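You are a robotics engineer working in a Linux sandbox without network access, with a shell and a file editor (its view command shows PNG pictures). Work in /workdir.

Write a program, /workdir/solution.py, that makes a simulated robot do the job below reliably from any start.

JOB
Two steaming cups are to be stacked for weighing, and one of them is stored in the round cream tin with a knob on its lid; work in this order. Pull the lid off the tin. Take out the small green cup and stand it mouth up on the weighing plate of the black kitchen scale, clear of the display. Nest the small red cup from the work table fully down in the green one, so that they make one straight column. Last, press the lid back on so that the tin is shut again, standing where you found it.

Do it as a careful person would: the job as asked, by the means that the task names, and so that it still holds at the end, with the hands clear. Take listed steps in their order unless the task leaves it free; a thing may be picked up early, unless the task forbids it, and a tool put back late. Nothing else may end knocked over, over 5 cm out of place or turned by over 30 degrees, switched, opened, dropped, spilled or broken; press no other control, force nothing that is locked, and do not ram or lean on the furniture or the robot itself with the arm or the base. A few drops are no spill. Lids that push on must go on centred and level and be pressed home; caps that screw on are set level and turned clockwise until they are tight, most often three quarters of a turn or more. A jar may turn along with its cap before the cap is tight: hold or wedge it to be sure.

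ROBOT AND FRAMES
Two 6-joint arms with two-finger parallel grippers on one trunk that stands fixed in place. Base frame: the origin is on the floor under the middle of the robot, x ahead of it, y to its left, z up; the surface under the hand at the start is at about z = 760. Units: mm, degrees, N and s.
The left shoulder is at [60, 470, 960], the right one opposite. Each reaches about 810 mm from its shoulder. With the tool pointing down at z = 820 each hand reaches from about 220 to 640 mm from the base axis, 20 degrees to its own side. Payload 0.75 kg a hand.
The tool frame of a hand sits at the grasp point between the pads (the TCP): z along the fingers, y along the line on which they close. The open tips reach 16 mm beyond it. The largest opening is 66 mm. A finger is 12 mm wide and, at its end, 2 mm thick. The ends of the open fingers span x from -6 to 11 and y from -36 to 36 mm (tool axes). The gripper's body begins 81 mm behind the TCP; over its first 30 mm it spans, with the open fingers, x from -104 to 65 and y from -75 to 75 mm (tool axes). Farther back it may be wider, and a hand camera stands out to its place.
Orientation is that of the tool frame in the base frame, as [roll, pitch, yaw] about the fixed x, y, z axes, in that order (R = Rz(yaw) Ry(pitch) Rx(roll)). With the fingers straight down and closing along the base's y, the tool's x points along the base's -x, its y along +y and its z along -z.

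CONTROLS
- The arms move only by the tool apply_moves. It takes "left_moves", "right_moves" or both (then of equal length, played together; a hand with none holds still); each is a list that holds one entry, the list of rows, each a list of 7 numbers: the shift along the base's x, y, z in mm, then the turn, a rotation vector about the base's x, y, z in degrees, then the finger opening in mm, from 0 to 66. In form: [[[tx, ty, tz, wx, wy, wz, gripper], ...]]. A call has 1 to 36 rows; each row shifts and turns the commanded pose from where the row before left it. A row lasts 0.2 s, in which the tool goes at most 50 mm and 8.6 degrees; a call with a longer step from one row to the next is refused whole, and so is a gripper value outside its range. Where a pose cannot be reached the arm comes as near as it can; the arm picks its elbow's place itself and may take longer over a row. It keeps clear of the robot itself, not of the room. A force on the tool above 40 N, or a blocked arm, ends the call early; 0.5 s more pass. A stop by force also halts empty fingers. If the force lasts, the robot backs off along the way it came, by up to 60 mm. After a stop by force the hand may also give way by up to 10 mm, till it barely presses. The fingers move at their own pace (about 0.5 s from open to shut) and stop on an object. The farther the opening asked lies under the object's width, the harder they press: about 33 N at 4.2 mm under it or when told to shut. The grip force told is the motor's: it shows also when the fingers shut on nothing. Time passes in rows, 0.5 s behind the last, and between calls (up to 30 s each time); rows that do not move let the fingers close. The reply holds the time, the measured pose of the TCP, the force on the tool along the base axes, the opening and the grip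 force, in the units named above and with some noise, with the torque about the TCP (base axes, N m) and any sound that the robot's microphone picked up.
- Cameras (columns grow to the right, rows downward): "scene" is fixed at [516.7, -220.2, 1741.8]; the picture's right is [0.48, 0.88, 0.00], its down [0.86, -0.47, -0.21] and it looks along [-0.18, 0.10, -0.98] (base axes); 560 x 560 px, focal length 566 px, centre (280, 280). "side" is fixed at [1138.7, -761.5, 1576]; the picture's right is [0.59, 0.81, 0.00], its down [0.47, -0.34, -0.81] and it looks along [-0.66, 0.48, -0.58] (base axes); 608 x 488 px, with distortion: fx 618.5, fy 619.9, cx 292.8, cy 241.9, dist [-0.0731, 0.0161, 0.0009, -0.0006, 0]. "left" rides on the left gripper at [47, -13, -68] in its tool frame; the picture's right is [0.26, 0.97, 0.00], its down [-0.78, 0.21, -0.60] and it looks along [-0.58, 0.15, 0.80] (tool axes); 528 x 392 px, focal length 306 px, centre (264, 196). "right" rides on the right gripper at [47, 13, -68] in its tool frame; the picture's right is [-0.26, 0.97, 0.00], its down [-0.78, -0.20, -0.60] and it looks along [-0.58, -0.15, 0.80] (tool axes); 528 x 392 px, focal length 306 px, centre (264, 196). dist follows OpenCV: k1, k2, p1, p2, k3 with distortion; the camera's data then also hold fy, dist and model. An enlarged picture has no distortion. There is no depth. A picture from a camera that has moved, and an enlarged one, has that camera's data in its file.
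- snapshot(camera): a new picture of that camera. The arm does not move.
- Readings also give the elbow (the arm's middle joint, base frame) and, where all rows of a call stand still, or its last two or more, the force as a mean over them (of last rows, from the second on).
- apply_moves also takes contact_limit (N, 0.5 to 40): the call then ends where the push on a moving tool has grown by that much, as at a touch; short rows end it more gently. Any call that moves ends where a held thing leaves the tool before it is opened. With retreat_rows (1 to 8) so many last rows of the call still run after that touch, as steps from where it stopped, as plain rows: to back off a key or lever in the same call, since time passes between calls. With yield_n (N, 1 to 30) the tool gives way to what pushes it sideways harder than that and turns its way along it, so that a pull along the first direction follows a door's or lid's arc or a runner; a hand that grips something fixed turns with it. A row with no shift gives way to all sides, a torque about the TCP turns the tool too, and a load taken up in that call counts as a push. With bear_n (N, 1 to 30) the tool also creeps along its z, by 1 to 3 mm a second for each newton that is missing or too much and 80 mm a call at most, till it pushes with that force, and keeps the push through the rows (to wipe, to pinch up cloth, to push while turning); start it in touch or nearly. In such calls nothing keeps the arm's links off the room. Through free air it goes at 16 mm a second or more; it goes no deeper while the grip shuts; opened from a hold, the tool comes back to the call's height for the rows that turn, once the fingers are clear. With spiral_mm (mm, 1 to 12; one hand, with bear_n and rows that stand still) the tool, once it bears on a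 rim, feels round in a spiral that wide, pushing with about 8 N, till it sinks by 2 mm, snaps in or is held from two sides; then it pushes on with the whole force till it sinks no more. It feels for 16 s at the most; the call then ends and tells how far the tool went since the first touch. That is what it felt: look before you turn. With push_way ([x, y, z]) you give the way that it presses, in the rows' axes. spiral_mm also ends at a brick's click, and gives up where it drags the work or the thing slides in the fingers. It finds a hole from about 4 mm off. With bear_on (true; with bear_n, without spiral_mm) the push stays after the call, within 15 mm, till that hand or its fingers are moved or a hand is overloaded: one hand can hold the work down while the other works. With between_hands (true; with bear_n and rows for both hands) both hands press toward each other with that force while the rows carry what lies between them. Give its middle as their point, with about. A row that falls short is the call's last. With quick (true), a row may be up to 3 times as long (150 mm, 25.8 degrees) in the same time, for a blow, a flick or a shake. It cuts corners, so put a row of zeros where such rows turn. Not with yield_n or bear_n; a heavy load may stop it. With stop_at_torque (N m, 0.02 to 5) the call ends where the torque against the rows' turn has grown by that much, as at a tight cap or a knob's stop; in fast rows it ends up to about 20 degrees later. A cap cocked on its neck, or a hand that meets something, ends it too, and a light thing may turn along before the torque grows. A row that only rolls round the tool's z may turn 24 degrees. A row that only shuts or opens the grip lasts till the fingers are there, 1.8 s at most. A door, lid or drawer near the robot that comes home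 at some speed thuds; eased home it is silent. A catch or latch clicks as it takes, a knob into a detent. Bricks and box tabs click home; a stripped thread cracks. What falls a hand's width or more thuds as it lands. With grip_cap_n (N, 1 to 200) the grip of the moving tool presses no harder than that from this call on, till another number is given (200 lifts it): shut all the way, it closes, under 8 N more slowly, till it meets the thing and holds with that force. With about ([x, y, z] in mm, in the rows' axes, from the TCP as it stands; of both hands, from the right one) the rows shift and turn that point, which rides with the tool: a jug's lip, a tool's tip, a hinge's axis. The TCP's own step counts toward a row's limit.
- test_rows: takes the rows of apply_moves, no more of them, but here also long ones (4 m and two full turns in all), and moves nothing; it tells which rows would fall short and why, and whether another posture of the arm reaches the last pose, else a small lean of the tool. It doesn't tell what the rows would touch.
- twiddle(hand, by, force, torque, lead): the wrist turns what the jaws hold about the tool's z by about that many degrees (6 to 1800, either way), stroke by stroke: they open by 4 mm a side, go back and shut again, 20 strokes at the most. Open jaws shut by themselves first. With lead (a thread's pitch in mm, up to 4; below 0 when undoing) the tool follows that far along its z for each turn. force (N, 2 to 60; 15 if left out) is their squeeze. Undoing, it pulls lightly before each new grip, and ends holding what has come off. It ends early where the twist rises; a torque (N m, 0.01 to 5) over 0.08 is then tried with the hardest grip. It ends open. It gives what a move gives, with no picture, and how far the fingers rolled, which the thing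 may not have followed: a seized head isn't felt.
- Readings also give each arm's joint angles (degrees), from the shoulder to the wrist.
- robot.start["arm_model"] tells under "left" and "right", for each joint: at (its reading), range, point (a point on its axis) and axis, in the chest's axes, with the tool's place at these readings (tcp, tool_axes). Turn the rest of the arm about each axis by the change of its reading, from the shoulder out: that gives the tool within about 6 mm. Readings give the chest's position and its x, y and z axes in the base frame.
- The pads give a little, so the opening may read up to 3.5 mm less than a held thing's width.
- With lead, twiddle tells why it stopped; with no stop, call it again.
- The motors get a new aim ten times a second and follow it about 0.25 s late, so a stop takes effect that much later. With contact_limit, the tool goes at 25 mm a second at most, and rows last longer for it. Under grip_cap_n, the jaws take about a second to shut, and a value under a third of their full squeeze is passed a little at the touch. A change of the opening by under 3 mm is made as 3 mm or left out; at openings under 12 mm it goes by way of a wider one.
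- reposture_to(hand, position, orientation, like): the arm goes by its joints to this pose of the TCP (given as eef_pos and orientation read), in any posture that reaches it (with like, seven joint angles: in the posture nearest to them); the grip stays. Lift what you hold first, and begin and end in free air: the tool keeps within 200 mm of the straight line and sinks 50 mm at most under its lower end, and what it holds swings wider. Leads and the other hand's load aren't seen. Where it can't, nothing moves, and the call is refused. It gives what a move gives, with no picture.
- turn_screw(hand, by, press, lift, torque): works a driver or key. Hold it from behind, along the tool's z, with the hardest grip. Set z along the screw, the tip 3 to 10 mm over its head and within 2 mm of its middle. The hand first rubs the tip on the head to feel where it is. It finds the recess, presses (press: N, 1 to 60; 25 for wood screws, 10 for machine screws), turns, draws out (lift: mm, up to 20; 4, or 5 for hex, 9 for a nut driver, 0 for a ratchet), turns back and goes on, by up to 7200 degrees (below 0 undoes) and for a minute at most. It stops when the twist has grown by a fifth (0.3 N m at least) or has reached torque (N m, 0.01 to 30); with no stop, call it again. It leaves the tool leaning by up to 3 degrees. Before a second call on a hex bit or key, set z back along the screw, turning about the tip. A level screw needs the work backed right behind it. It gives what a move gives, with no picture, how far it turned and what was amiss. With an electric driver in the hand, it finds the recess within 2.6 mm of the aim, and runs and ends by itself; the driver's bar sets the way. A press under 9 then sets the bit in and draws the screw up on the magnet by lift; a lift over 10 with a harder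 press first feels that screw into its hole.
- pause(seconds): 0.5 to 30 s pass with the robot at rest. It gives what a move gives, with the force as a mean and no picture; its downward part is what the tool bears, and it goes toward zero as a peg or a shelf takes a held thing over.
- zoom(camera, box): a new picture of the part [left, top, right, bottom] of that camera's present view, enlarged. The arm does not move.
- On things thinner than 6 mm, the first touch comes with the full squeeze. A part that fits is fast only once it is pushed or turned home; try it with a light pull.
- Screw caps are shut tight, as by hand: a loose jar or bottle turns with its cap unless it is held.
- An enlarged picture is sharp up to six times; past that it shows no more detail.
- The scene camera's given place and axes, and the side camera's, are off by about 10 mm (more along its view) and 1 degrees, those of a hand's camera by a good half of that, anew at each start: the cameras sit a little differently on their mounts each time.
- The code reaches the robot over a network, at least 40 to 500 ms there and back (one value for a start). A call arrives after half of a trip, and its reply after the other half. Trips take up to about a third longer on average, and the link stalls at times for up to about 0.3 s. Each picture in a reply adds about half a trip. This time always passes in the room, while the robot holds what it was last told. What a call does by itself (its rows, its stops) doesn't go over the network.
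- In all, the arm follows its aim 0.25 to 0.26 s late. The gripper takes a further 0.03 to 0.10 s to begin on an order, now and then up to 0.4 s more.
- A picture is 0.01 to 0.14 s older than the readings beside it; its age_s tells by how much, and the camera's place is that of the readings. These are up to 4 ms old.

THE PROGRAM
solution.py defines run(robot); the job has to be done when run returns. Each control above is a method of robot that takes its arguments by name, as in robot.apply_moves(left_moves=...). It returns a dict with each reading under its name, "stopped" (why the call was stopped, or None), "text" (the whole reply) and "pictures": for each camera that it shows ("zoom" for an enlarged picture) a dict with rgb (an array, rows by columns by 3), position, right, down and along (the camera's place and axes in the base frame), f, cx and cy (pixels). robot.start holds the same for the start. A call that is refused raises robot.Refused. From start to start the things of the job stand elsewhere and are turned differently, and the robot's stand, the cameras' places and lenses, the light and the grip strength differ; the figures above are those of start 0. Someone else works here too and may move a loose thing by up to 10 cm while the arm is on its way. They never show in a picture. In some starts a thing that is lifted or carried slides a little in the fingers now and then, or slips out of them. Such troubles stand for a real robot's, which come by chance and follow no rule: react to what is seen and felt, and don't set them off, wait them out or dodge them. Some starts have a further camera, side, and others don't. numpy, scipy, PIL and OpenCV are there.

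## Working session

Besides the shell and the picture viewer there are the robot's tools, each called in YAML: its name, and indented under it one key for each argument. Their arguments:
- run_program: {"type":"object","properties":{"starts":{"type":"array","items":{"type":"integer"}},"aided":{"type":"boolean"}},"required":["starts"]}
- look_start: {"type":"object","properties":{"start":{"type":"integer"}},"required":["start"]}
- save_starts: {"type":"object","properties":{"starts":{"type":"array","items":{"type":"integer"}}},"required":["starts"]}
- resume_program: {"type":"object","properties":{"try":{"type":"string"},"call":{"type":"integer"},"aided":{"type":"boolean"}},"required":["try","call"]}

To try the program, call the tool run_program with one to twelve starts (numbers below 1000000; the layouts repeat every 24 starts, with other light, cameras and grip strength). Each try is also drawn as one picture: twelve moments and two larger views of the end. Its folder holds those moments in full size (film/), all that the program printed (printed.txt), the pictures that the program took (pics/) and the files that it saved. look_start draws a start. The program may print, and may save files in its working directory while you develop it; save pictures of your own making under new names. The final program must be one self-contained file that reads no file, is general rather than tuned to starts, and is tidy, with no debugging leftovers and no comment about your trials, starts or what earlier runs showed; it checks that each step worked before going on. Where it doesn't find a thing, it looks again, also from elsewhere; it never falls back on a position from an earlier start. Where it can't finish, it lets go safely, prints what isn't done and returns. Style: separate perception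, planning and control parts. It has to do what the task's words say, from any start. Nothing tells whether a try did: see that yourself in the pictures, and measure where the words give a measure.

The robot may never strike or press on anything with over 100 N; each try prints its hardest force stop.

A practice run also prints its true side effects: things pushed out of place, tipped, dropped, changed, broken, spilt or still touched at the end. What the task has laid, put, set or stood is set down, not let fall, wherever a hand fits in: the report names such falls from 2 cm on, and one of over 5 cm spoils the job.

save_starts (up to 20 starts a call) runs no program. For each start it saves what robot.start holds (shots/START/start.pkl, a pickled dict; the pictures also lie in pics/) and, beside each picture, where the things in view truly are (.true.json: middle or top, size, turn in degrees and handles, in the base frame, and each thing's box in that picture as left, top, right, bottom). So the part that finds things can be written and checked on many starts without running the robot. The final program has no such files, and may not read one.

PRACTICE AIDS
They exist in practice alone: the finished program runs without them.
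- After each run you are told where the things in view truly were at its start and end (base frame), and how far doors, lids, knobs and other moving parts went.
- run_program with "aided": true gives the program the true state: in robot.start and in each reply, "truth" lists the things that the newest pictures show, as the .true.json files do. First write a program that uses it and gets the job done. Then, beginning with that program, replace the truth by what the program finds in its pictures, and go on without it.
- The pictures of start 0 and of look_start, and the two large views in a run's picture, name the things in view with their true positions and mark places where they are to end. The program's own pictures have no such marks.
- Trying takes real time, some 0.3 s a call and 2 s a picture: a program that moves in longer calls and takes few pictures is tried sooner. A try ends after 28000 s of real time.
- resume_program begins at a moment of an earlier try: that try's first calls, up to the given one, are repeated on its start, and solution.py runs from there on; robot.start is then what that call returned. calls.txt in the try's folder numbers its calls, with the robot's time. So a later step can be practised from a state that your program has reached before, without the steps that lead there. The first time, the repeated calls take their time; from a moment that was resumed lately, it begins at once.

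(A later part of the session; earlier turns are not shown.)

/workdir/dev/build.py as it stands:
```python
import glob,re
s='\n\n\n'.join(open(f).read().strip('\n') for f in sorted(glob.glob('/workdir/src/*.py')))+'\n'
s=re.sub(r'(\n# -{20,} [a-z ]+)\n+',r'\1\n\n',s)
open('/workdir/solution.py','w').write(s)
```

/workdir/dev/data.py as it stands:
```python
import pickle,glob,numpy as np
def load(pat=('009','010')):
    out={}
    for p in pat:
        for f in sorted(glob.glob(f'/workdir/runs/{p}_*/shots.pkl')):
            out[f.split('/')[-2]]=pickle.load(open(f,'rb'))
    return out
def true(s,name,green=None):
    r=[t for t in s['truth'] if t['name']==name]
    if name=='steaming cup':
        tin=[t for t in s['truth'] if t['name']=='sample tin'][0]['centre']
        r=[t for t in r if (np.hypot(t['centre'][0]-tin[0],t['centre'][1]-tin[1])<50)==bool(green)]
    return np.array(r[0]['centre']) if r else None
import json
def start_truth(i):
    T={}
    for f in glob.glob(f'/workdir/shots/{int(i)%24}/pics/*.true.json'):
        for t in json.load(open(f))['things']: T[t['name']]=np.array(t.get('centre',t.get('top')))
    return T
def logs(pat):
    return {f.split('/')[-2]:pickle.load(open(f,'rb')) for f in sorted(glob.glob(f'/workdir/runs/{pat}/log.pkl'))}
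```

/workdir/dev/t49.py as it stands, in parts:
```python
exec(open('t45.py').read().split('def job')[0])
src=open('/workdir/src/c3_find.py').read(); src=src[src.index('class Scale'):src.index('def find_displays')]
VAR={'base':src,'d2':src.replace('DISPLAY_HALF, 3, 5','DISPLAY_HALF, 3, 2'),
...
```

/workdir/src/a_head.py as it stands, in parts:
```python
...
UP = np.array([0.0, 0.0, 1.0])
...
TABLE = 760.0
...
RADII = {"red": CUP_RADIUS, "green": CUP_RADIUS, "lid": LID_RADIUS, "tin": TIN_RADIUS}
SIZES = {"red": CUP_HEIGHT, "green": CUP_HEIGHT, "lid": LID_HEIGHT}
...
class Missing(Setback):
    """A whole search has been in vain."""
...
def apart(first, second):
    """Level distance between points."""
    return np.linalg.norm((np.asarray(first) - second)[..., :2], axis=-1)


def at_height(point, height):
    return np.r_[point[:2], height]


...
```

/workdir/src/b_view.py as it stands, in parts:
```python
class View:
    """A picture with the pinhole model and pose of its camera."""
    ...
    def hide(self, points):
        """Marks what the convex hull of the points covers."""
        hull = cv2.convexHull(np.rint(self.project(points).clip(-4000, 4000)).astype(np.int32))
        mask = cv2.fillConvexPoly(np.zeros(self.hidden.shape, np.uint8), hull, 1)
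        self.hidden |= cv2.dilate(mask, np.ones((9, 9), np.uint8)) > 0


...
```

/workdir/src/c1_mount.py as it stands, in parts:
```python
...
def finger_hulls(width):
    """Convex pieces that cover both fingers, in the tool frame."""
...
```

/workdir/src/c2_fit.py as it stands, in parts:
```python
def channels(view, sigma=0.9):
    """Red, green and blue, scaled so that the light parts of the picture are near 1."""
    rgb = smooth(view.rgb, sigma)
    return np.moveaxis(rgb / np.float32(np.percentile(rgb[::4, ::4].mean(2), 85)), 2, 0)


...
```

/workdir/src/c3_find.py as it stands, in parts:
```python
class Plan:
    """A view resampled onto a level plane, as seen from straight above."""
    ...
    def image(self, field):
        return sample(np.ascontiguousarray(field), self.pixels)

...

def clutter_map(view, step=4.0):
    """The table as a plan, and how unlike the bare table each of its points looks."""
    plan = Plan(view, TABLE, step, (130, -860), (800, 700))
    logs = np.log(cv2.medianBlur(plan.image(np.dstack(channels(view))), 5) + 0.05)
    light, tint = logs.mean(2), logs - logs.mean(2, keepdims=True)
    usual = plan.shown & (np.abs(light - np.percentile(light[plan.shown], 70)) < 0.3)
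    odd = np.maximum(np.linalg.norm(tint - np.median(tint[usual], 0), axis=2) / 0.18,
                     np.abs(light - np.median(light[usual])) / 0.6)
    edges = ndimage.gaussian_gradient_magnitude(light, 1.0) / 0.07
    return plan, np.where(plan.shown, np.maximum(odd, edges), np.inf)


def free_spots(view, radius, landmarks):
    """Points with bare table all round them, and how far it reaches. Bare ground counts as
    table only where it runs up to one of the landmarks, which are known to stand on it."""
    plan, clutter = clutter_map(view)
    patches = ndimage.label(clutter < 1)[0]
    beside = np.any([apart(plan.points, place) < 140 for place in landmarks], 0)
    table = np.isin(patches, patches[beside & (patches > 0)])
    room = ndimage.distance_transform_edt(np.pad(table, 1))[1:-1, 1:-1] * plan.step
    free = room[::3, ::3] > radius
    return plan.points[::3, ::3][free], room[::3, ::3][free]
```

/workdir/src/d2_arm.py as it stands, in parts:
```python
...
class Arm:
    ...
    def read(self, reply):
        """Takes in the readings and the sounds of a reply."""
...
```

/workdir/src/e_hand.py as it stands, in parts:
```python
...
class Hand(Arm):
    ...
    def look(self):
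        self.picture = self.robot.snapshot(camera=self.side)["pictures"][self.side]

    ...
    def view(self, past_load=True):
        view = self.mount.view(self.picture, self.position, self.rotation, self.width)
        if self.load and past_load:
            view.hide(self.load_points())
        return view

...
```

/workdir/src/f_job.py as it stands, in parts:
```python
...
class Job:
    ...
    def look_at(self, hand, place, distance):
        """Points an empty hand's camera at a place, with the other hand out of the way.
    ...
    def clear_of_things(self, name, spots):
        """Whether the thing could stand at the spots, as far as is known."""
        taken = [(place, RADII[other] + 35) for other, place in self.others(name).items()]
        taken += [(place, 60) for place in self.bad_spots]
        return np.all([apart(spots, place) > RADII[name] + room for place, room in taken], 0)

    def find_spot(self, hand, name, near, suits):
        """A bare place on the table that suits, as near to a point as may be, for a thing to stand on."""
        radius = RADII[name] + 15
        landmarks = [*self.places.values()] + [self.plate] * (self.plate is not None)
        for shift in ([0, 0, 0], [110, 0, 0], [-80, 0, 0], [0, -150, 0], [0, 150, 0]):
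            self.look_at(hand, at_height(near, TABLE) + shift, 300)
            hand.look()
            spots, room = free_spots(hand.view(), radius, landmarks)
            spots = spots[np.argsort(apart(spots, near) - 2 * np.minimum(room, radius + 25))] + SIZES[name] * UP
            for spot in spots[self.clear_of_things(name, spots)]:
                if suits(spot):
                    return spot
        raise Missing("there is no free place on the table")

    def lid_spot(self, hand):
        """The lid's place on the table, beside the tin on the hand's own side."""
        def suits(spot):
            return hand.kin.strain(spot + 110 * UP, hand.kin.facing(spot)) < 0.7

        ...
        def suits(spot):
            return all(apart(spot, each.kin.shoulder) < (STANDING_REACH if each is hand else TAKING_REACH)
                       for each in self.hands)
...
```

```bash
cd /workdir && cat src/b_view.py | sed -n 1,110p; cat dev/dbg.py
```

```text
class View:
    """A picture with the pinhole model and pose of its camera."""

    def __init__(self, picture, position=None, axes=None):
        self.f, self.centre = picture["f"], np.array([picture["cx"], picture["cy"]]) - 0.5
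        self.rgb = np.ascontiguousarray(picture["rgb"])
        if picture.get("dist") is not None:
            (cx, cy), f = self.centre, self.f
            lens = np.array([[f, 0, cx], [0, picture.get("fy", f), cy], [0, 0, 1]])
            self.rgb = cv2.undistort(self.rgb, lens, np.array(picture["dist"]), None,
                                     np.array([[f, 0, cx], [0, f, cy], [0, 0, 1]]))
        self.position = np.array(picture["position"] if position is None else position, float)
        self.axes = np.array([picture[k] for k in ("right", "down", "along")]).T if axes is None else axes
        self.size = np.array(self.rgb.shape[1::-1])
        self.hidden = np.zeros(self.rgb.shape[:2], bool)

    def project(self, points):
        local = (np.asarray(points, float) - self.position) @ self.axes
        return self.centre + self.f * local[..., :2] / np.maximum(local[..., 2:], 1.0)

    def ray(self, pixels):
        flat = (np.asarray(pixels, float) - self.centre) / self.f
        return np.concatenate([flat, np.ones_like(flat[..., :1])], -1) @ self.axes.T

    def on_level(self, pixels, height):
        ray = self.ray(pixels)
        return self.position + ray * (height - self.position[2]) / np.minimum(ray[..., 2:], -1e-3)

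    def pixels_per_mm(self, point):
        return self.f / max((np.asarray(point) - self.position) @ self.axes[:, 2], 1.0)

    def shows(self, pixels, margin=2):
        inside = np.all((pixels >= margin) & (pixels <= self.size - 1 - margin), -1)
        at = np.clip(np.rint(pixels), 0, self.size - 1).astype(int)
        return inside & ~self.hidden[at[..., 1], at[..., 0]]

    def hide(self, points):
        """Marks what the convex hull of the points covers."""
        hull = cv2.convexHull(np.rint(self.project(points).clip(-4000, 4000)).astype(np.int32))
        mask = cv2.fillConvexPoly(np.zeros(self.hidden.shape, np.uint8), hull, 1)
        self.hidden |= cv2.dilate(mask, np.ones((9, 9), np.uint8)) > 0


def sample(image, pixels):
    """Bilinear values of an image at an array of pixels."""
    grid = np.asarray(pixels, np.float32).reshape(-1, pixels.shape[-2], 2)
    values = cv2.remap(image, grid, None, cv2.INTER_LINEAR, borderMode=cv2.BORDER_REPLICATE)
    return values.reshape(pixels.shape[:-1] + image.shape[2:])


def smooth(image, sigma):
    return cv2.GaussianBlur(np.asarray(image, np.float32), (0, 0), sigma)


def fall(field, pixels, normals, half=1.0):
    """How much a field falls outward across the points; of colours, how much they change."""
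    along = normals[..., ::-1] * [1, -1]
    drop = sum(sample(field, pixels + k * along - half * normals) - sample(field, pixels + k * along + half * normals)
               for k in (-1.5, 0, 1.5)) / 3
    return np.linalg.norm(drop, axis=-1) if field.ndim == 3 else drop


def find_edges(field, pixels, normals, reach):
    """The strongest edge within reach along each normal: its pixels and strengths."""
    offsets = np.arange(-reach - 0.5, reach + 0.6, 0.5)
    drop = fall(field, pixels[:, None] + normals[:, None] * offsets[:, None], normals[:, None])
    peaks = drop * (drop == ndimage.maximum_filter1d(drop, 3))
    best = (peaks * (1 - 0.4 * (offsets / reach) ** 2))[:, 1:-1].argmax(1) + 1
    before, peak, after = (drop[np.arange(len(best)), best + k] for k in (-1, 0, 1))
    bend = np.minimum(before - 2 * peak + after, -1e-9)
    found = offsets[best] + 0.5 * np.clip(0.5 * (before - after) / bend, -1, 1)
    return pixels + normals * found[:, None], np.where(peak >= np.maximum(before, after), peak, 0)


import pickle as _pk, traceback as _tb, time as _time
np.set_printoptions(precision=1, suppress=True, linewidth=200)
_LOG=[]; _MV=[]; _T={'truth':None,'clock':0,'tag':'','n':0}
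def _tr(names=('steaming cup','lid','sample tin','kitchen scale')):
    if not _T['truth']: return ''
    return ' '.join('%s%s%s'%(t['name'][-3:],np.array(t['centre']).astype(int).tolist(),('/%d'%t['tilt'] if t.get('tilt') else '')) for t in _T['truth'] if t['name'] in names).replace(', ',',')
class _Robot:
    def __init__(s,r): s.r=r; s.start=r.start
    def apply_moves(s,**k):
        o=s.r.apply_moves(**k); _T['clock']=o['clock']; _T['n']+=1
        if o['stopped']: print('  !!',_T['n'],o['stopped'][:90])
        sd='left' if 'left_moves' in k else 'right'; _MV.append((_T['n'],_T['tag'],sd,o[sd+'_eef_pos'],o[sd+'_orientation'],o[sd+'_contact_force'],o[sd+'_width'],o['stopped'],o['text'] if o['stopped'] or 'sound' in o['text'].lower() or 'hear' in o['text'].lower() else None))
        if 'heard' in o['text']: print('  heard',_T['n'],o['text'].partition('heard')[2])
        return o
    def snapshot(s,**k):
        o=s.r.snapshot(**k); _T['truth']=o.get('truth'); _T['n']+=1
        if k['camera'] in('scene','side'): _LOG.append(dict(n=_T['n'],tag=_T['tag'],cam=k['camera'],pic=o['pictures'][k['camera']],truth=_T['truth']))
        return o
    def __getattr__(s,n): return getattr(s.r,n)
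def _wrap(cls,name,after=None,tag=False):
    f=getattr(cls,name)
    def g(self,*a,**k):
        if tag: old=_T['tag']; _T['tag']=name; print('%s#%d t=%.0f %s'%('' if name in Job.STEPS else ' ',_T['n'],_T['clock'],name),*[x for x in a if isinstance(x,str)],*[x.side for x in a if isinstance(x,Hand)])
        try: r=f(self,*a,**k)
        finally:
            if tag: _T['tag']=old
        if after: after(self,r,*a,**k)
        return r
    setattr(cls,name,g)
def _look(h,r):
    _LOG.append(dict(n=_T['n'],tag=_T['tag'],cam=h.side,pic=h.picture,pos=h.position,rot=h.rotation,width=h.width,mount=(h.mount.position,h.mount.axes,h.mount.measured),load=h.load and (h.load.name,h.load.offset,h.load.axis),truth=_T['truth']))
_wrap(Hand,'look',_look)
_fs=fit_shape
def fit_shape(view,name,guess,*a,**k):
    f=_fs(view,name,guess,*a,**k)
    if f.agree>0.4: print('     fit #%d'%_T['n'],name,f.centre,'d',f.centre-guess.centre,'ax',np.degrees(f.axis[:2]),'/%.0f'%f.tilt,'%.2f %.2f'%(f.seen,f.agree),'BAD' if f.agree<0.5 else '')
    return f
_fsc=find_scale
def find_scale(view):
    s=_fsc(view)
    print('     scale #%d'%_T['n'],s and (s.plate,'ag %.2f'%s.agree))
    return s
_wrap(Hand,'inspect_load',lambda h,r: print('   load',h.load.offset,np.degrees(np.arcsin(h.load.axis[:2])),'w %.1f'%h.width,_tr()))
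_wrap(Arm,'touch_down',lambda h,r,*a: print('   gap %.1f'%(h.position[2]-a[0][2]),r,'F',h.force))
_wrap(Job,'locate',lambda j,r,*a: print('   at',r[1].centre,'/%.1f'%r[1].tilt,r[0].side,'skew',r[0].skew,'' if r[0].mount.measured else 'UNMOUNTED',_tr()),True)
_wrap(Job,'find_spot',lambda j,r,*a: print('   spot',r),True)
for _n in list(Job.STEPS)+['take_lid','take_cup','set_down','seat_lid','locate_tin','recover','tip_upright','turn_over','lower_into_green']:
    if hasattr(Job,_n): _wrap(Job,_n,None,True)
_wrap(Job,'survey_plate',lambda j,r,*a: print('   plate',j.plate,_tr()),True)
_wrap(Arm,'press_home',lambda h,r,*a: print('   pressed',h.force,h.position,h.snapped))
_run=run
def run(robot):
    import sys,io
    real=sys.stdout; sys.stdout=buf=io.StringIO()
    try: _run(_Robot(robot))
    except Exception: print('CRASH',_tb.format_exc())
    finally:
        sys.stdout=real
        for e in _LOG: e['pic']=dict(e['pic'])
        _pk.dump(_LOG,open('log.pkl','wb')); _pk.dump(_MV,open('mv.pkl','wb')); open('dbg.txt','w').write(buf.getvalue())
    print(' | '.join(l[:90].replace('Setback: ','') for l in dict.fromkeys(buf.getvalue().split('\n')) if l.startswith(('Trying','Setback','CRASH','Not done','The job')))[:400])
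```

```bash
cd /workdir && cat > dev/cl.py <<'E'
from common import *
import json
from PIL import Image
def pic(d,f):
    p=json.load(open(f'{d}/pics/{f}.json')); p['rgb']=np.array(Image.open(f'{d}/pics/{f}.png').convert('RGB')); return p
def hview(p,side):
    v=View(p)
    tool=v.axes@np.linalg.inv(MOUNT_AXES[side]) if 'MOUNT_AXES' in globals() else None
    return v
d='/workdir/runs/046_start330'
print([k for k in globals() if k.isupper()])
E
python dev/cl.py; sed -n 1,60p src/c1_mount.py
```

```text
['UP', 'FLAT', 'CIRCLE', 'TOOL_DOWN', 'FINGERTIP', 'OPEN', 'WRIST', 'LINK', 'EASY_REACH', 'FULL_REACH', 'STANDING_REACH', 'TAKING_REACH', 'TABLE', 'SCALE_HALF', 'SCALE_HEIGHT', 'PLATE_CENTRE', 'DISPLAY_CENTRE', 'DISPLAY_HALF', 'CUP_RADIUS', 'CUP_HEIGHT', 'CUP_SLOPE', 'NEST_STEP', 'TIN_RADIUS', 'TIN_HEIGHT', 'LID_RADIUS', 'LID_HEIGHT', 'LID_OVERLAP', 'LID_RISE', 'CUPS', 'NAMES', 'RADII', 'SIZES', 'HEIGHTS', 'PINCH_FORCE', 'LID_PRESS', 'PINCH_DEPTH', 'LEAST_WIDTH', 'PLATE_LEEWAY', 'TIN_LEEWAY', 'UPRIGHT', 'LYING', 'MOUTH_DOWN', 'CUP_PROFILE', 'LID_PROFILE', 'KNOB_PROFILE', 'SHAPES', 'AXIS_ERROR', 'LEAST_SEEN', 'LEAST_AGREE', 'FALLEN_TILTS']

def finger_edges(width):
    """The outline of both fingers as their camera sees it: segments in the tool frame."""
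    edges = []
    for side in (-1, 1):
        for start, end in (([13.8, 16.1, -16], [7.8, 2.9, 14]), ([6, 0, 16], [-1, 0, 16]),
                           ([-3.1, 0.2, 14], [-18.7, 4.5, -29])):
            edges.append([(np.array(p) + [0, width / 2, 0]) * [1, side, 1] for p in (start, end)])
    return np.array(edges)


def finger_hulls(width):
    """Convex pieces that cover both fingers, in the tool frame."""
    tip = [[7.4, 0, 16], [7.4, 2, 16], [-2.4, 0, 16], [-2.4, 2, 16]]
    waist = [[16, 21, -27], [21, 4, -27], [-18, 4, -27], [-14, 21, -27]]
    root = [[22, 29, -38], [24, 34, -45], [22, 5, -38], [26, 5, -52], [-26, 6, -52], [-22, 27, -52]]
    return [(np.array(piece) + [0, width / 2, 0]) * [1, side, 1]
            for piece in (tip + waist, waist + root) for side in (-1, 1)]


class Mount:
    """Where a hand's camera sits in the tool frame, measured on the fingers that it shows."""

    def __init__(self, picture, position, rotation):
        given = View(picture)
        self.given = (rotation.T @ (given.position - position), rotation.T @ given.axes)
        self.position, self.axes = self.given
        self.brightest = 0.0
        self.pictures, self.measured = 0, False

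    def add(self, picture, width):
        """Takes a picture of the open fingers; over several, the background turns light."""
        self.pictures += 1
        view = View(picture, *self.given)
        grey = smooth(view.rgb.mean(2), 0.8)
        self.brightest = np.maximum(self.brightest, grey / np.percentile(grey, 85))
        dark = -np.minimum(self.brightest, 1.0).astype(np.float32)
        edges = finger_edges(width)
        steps = np.linspace(0, 1, 12)[:, None]
        points = edges[:, :1] * (1 - steps) + edges[:, 1:] * steps
        sides = np.sign(edges[:, :1, 1:2])

        def outline(change):
            view.position, view.axes = self.given[0] + change[:3], turn(change[3:]) @ self.given[1]
            pixels = view.project(points)
            normals = unit(pixels[:, -1:] - pixels[:, :1])[..., ::-1] * [-1, 1] * sides
            return pixels.reshape(-1, 2), np.broadcast_to(normals, pixels.shape).reshape(-1, 2)

        shifts = np.mgrid[-15:15.1:1.5, -15:15.1:1.5, -18:18.1:3].reshape(3, -1).T
        normals = outline(np.zeros(6))[1]
        scores = np.clip(fall(dark, view.project(points.reshape(-1, 3) - shifts[:, None]), normals, 4), -0.3, 0.3)
        change = np.r_[shifts[scores.mean(1).argmax()], 0, 0, 0]
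        for reach in (9, 5, 2.5):
            found, strength = find_edges(dark, *outline(change), reach)
            used = (strength > 0.06) & view.shows(found)

            def misfit(x):
                pixels, normals = outline(x)
                return np.r_[((found - pixels) * normals).sum(1) * used, x / [20, 20, 20, 1, 1, 1]]
            change = least_squares(misfit, change, loss="soft_l1", f_scale=0.4, max_nfev=15).x
```

```bash
cd /workdir && cat > dev/cl.py <<'E'
from common import *
import json
from PIL import Image
def pic(d,f):
    p=json.load(open(f'{d}/pics/{f}.json')); p['rgb']=np.array(Image.open(f'{d}/pics/{f}.png').convert('RGB')); return p
CAMAX={'right':np.array([[-0.26,0.97,0],[-0.78,-0.2,-0.6],[-0.58,-0.15,0.8]]).T,'left':np.array([[0.26,0.97,0],[-0.78,0.21,-0.6],[-0.58,0.15,0.8]]).T}
CAMP={'right':np.array([47,13,-68.]),'left':np.array([47,-13,-68.])}
def hview(p,side):
    v=View(p); R=v.axes@np.linalg.inv(CAMAX[side]); pos=v.position-R@CAMP[side]
    for hull in finger_hulls(66): v.hide(pos+hull@R.T)
    return v
def show(v,marks,radius=81):
    plan,cl=clutter_map(v)
    im=plan.image(v.rgb[:,:,::-1]).copy(); im[~plan.shown]=0
    im[(cl>=1)&plan.shown]=im[(cl>=1)&plan.shown]//2+np.uint8([0,0,120])
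    sp,room=free_spots(v,radius,marks)
    for s in sp: im[int((s[0]-130)/4),int((s[1]+860)/4)]=(0,255,0)
    return im
if __name__=='__main__':
    d='/workdir/runs/046_start330'
    ims=[cv2.resize(show(hview(pic(d,f),'right'),[np.array([500,-324,840.])])[:,:200],None,fx=2,fy=2,interpolation=0) for f in ['014_right','017_right','019_right','021_right','024_right','043_right','045_right','047_right']]
    cv2.imwrite('/workdir/view/a.png',np.vstack([np.hstack(ims[:4]),np.hstack(ims[4:])]))
E
python dev/cl.py
```

```text
(no output)
```

View /workdir/view/a.png

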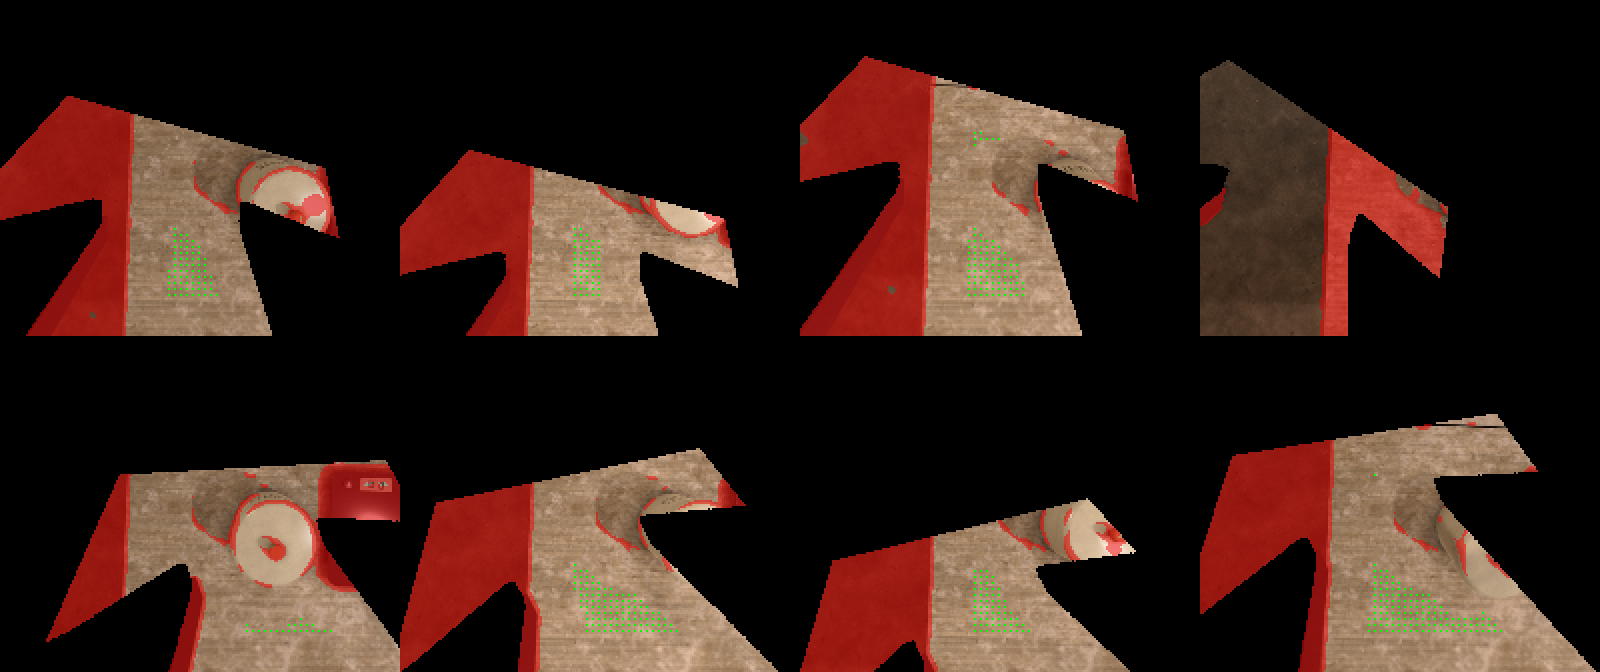

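```bash
cd /workdir && cat > dev/cl2.py <<'E'
from cl import *
def parts(view,step=4.0):
    plan = Plan(view, TABLE, step, (130, -860), (800, 700))
    logs = np.log(cv2.medianBlur(plan.image(np.dstack(channels(view))), 5) + 0.05)
    light, tint = logs.mean(2), logs - logs.mean(2, keepdims=True)
    usual = plan.shown & (np.abs(light - np.percentile(light[plan.shown], 70)) < 0.3)
    return plan, np.linalg.norm(tint - np.median(tint[usual], 0), axis=2) / 0.18, np.abs(light - np.median(light[usual])) / 0.6, ndimage.gaussian_gradient_magnitude(light, 1.0) / 0.07
L=logs('04[15]*')
print(len(L))
vs=[hview(pic('/workdir/runs/046_start330',f),'right') for f in ['014_right','019_right']]
for k,l in list(L.items()):
    es=[e for e in l if e['tag']=='find_spot']
    if es: vs.append(hv(es[0]))
ims=[]
for v in vs[:15]:
    plan,t,li,e=parts(v)
    im=plan.image(v.rgb[:,:,::-1]).copy(); im[~plan.shown]=0
    s=plan.shown
    im[(e>1)&s]=(0,255,255); im[(e>1.5)&s]=(0,128,255); im[(e>2)&s]=(0,0,255); im[((t>1)|(li>1))&s]=(128,0,0)
    ys=np.flatnonzero(s.any(0)); c=int(np.clip(ys.mean()-100,0,190))
    ims.append(cv2.resize(im[:,c:c+200],None,fx=1.6,fy=1.6,interpolation=0))
while len(ims)%5: ims.append(ims[0]*0)
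cv2.imwrite('/workdir/view/a.png',np.vstack([np.hstack(ims[i:i+5]) for i in range(0,len(ims),5)]))
E
cd dev && python cl2.py
```

```text
14
```

View /workdir/view/a.png

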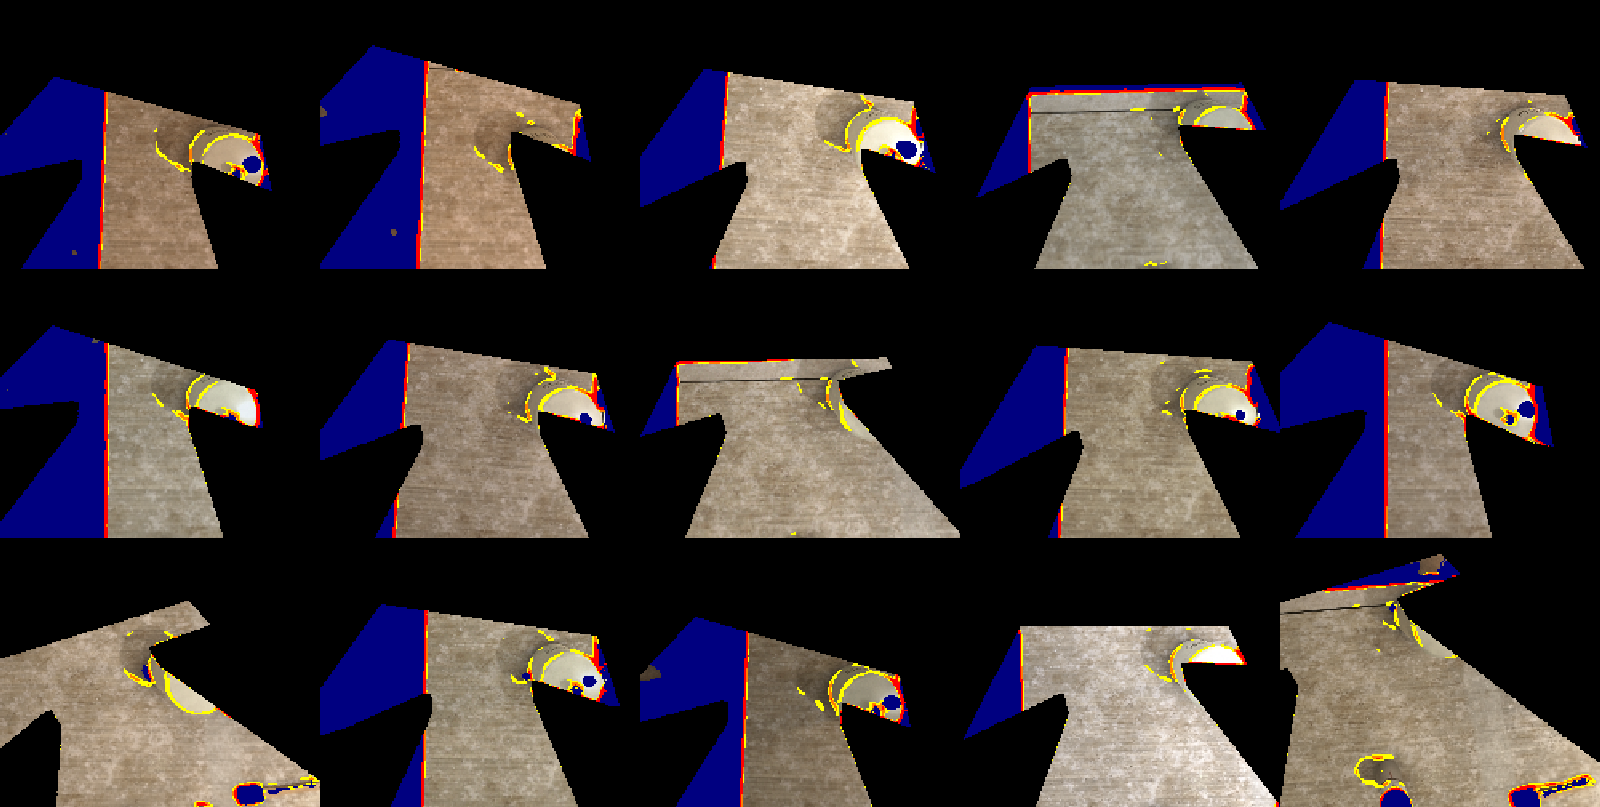

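```bash
cd /workdir && python - <<'E'
p='src/c3_find.py'; s=open(p).read()
s=s.replace('''def clutter_map(view, step=4.0):
    """The table as a plan, and how unlike the bare table each of its points looks."""
    plan = Plan(view, TABLE, step, (130, -860), (800, 700))''','''def clutter_map(view, least_edge):
    """The table as a plan, and how unlike the bare table each of its points looks."""
    plan = Plan(view, TABLE, 4.0, (130, -860), (800, 700))''')
s=s.replace("gaussian_gradient_magnitude(light, 1.0) / 0.07","gaussian_gradient_magnitude(light, 1.0) / least_edge")
s=s.replace("def free_spots(view, radius, landmarks):","def free_spots(view, radius, landmarks, least_edge):").replace("plan, clutter = clutter_map(view)","plan, clutter = clutter_map(view, least_edge)")
open(p,'w').write(s)
p='src/f_job.py'; s=open(p).read()
old=s[s.index('        """A bare place on the table that suits'):s.index('        raise Missing("there is no free place')]
new='''        """A bare place on the table that suits, as near to a point as may be, for a thing to stand on.
        Where there is none without any edge in it, edges as soft as a shadow's are let pass."""
        radius = RADII[name] + 15
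        landmarks = [*self.places.values()] + [self.plate] * (self.plate is not None)
        for shift in ([0, 0, 0], [110, 0, 0], [-80, 0, 0], [0, -150, 0], [0, 150, 0]):
            self.look_at(hand, at_height(near, TABLE) + shift, 300)
            hand.look()
            for least_edge in (FAINT_EDGE, SHARP_EDGE):
                spots, room = free_spots(hand.view(), radius, landmarks, least_edge)
                order = np.argsort(apart(spots, near) - 2 * np.minimum(room, radius + 25))
                spots = spots[order] + SIZES[name] * UP
                for spot in spots[self.clear_of_things(name, spots)]:
                    if suits(spot):
                        return spot
'''
s=s.replace(old,new); open(p,'w').write(s)
p='src/c3_find.py'; s=open(p).read()
s=s.replace('''def clutter_map(view, least_edge):''','''FAINT_EDGE, SHARP_EDGE = 0.07, 0.105


def clutter_map(view, least_edge):''')
open(p,'w').write(s)
E
grep -n "clutter_map\|free_spots" src/*.py; python dev/build.py; sed -i 's/clutter_map(v)/clutter_map(v,0.105)/; s/free_spots(v,radius,marks)/free_spots(v,radius,marks,0.105)/' dev/cl.py; python dev/cl.py
```

```text
src/c3_find.py:153:def clutter_map(view, least_edge):
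src/c3_find.py:165:def free_spots(view, radius, landmarks, least_edge):
src/c3_find.py:168:    plan, clutter = clutter_map(view, least_edge)
src/f_job.py:116:                spots, room = free_spots(hand.view(), radius, landmarks, least_edge)
```

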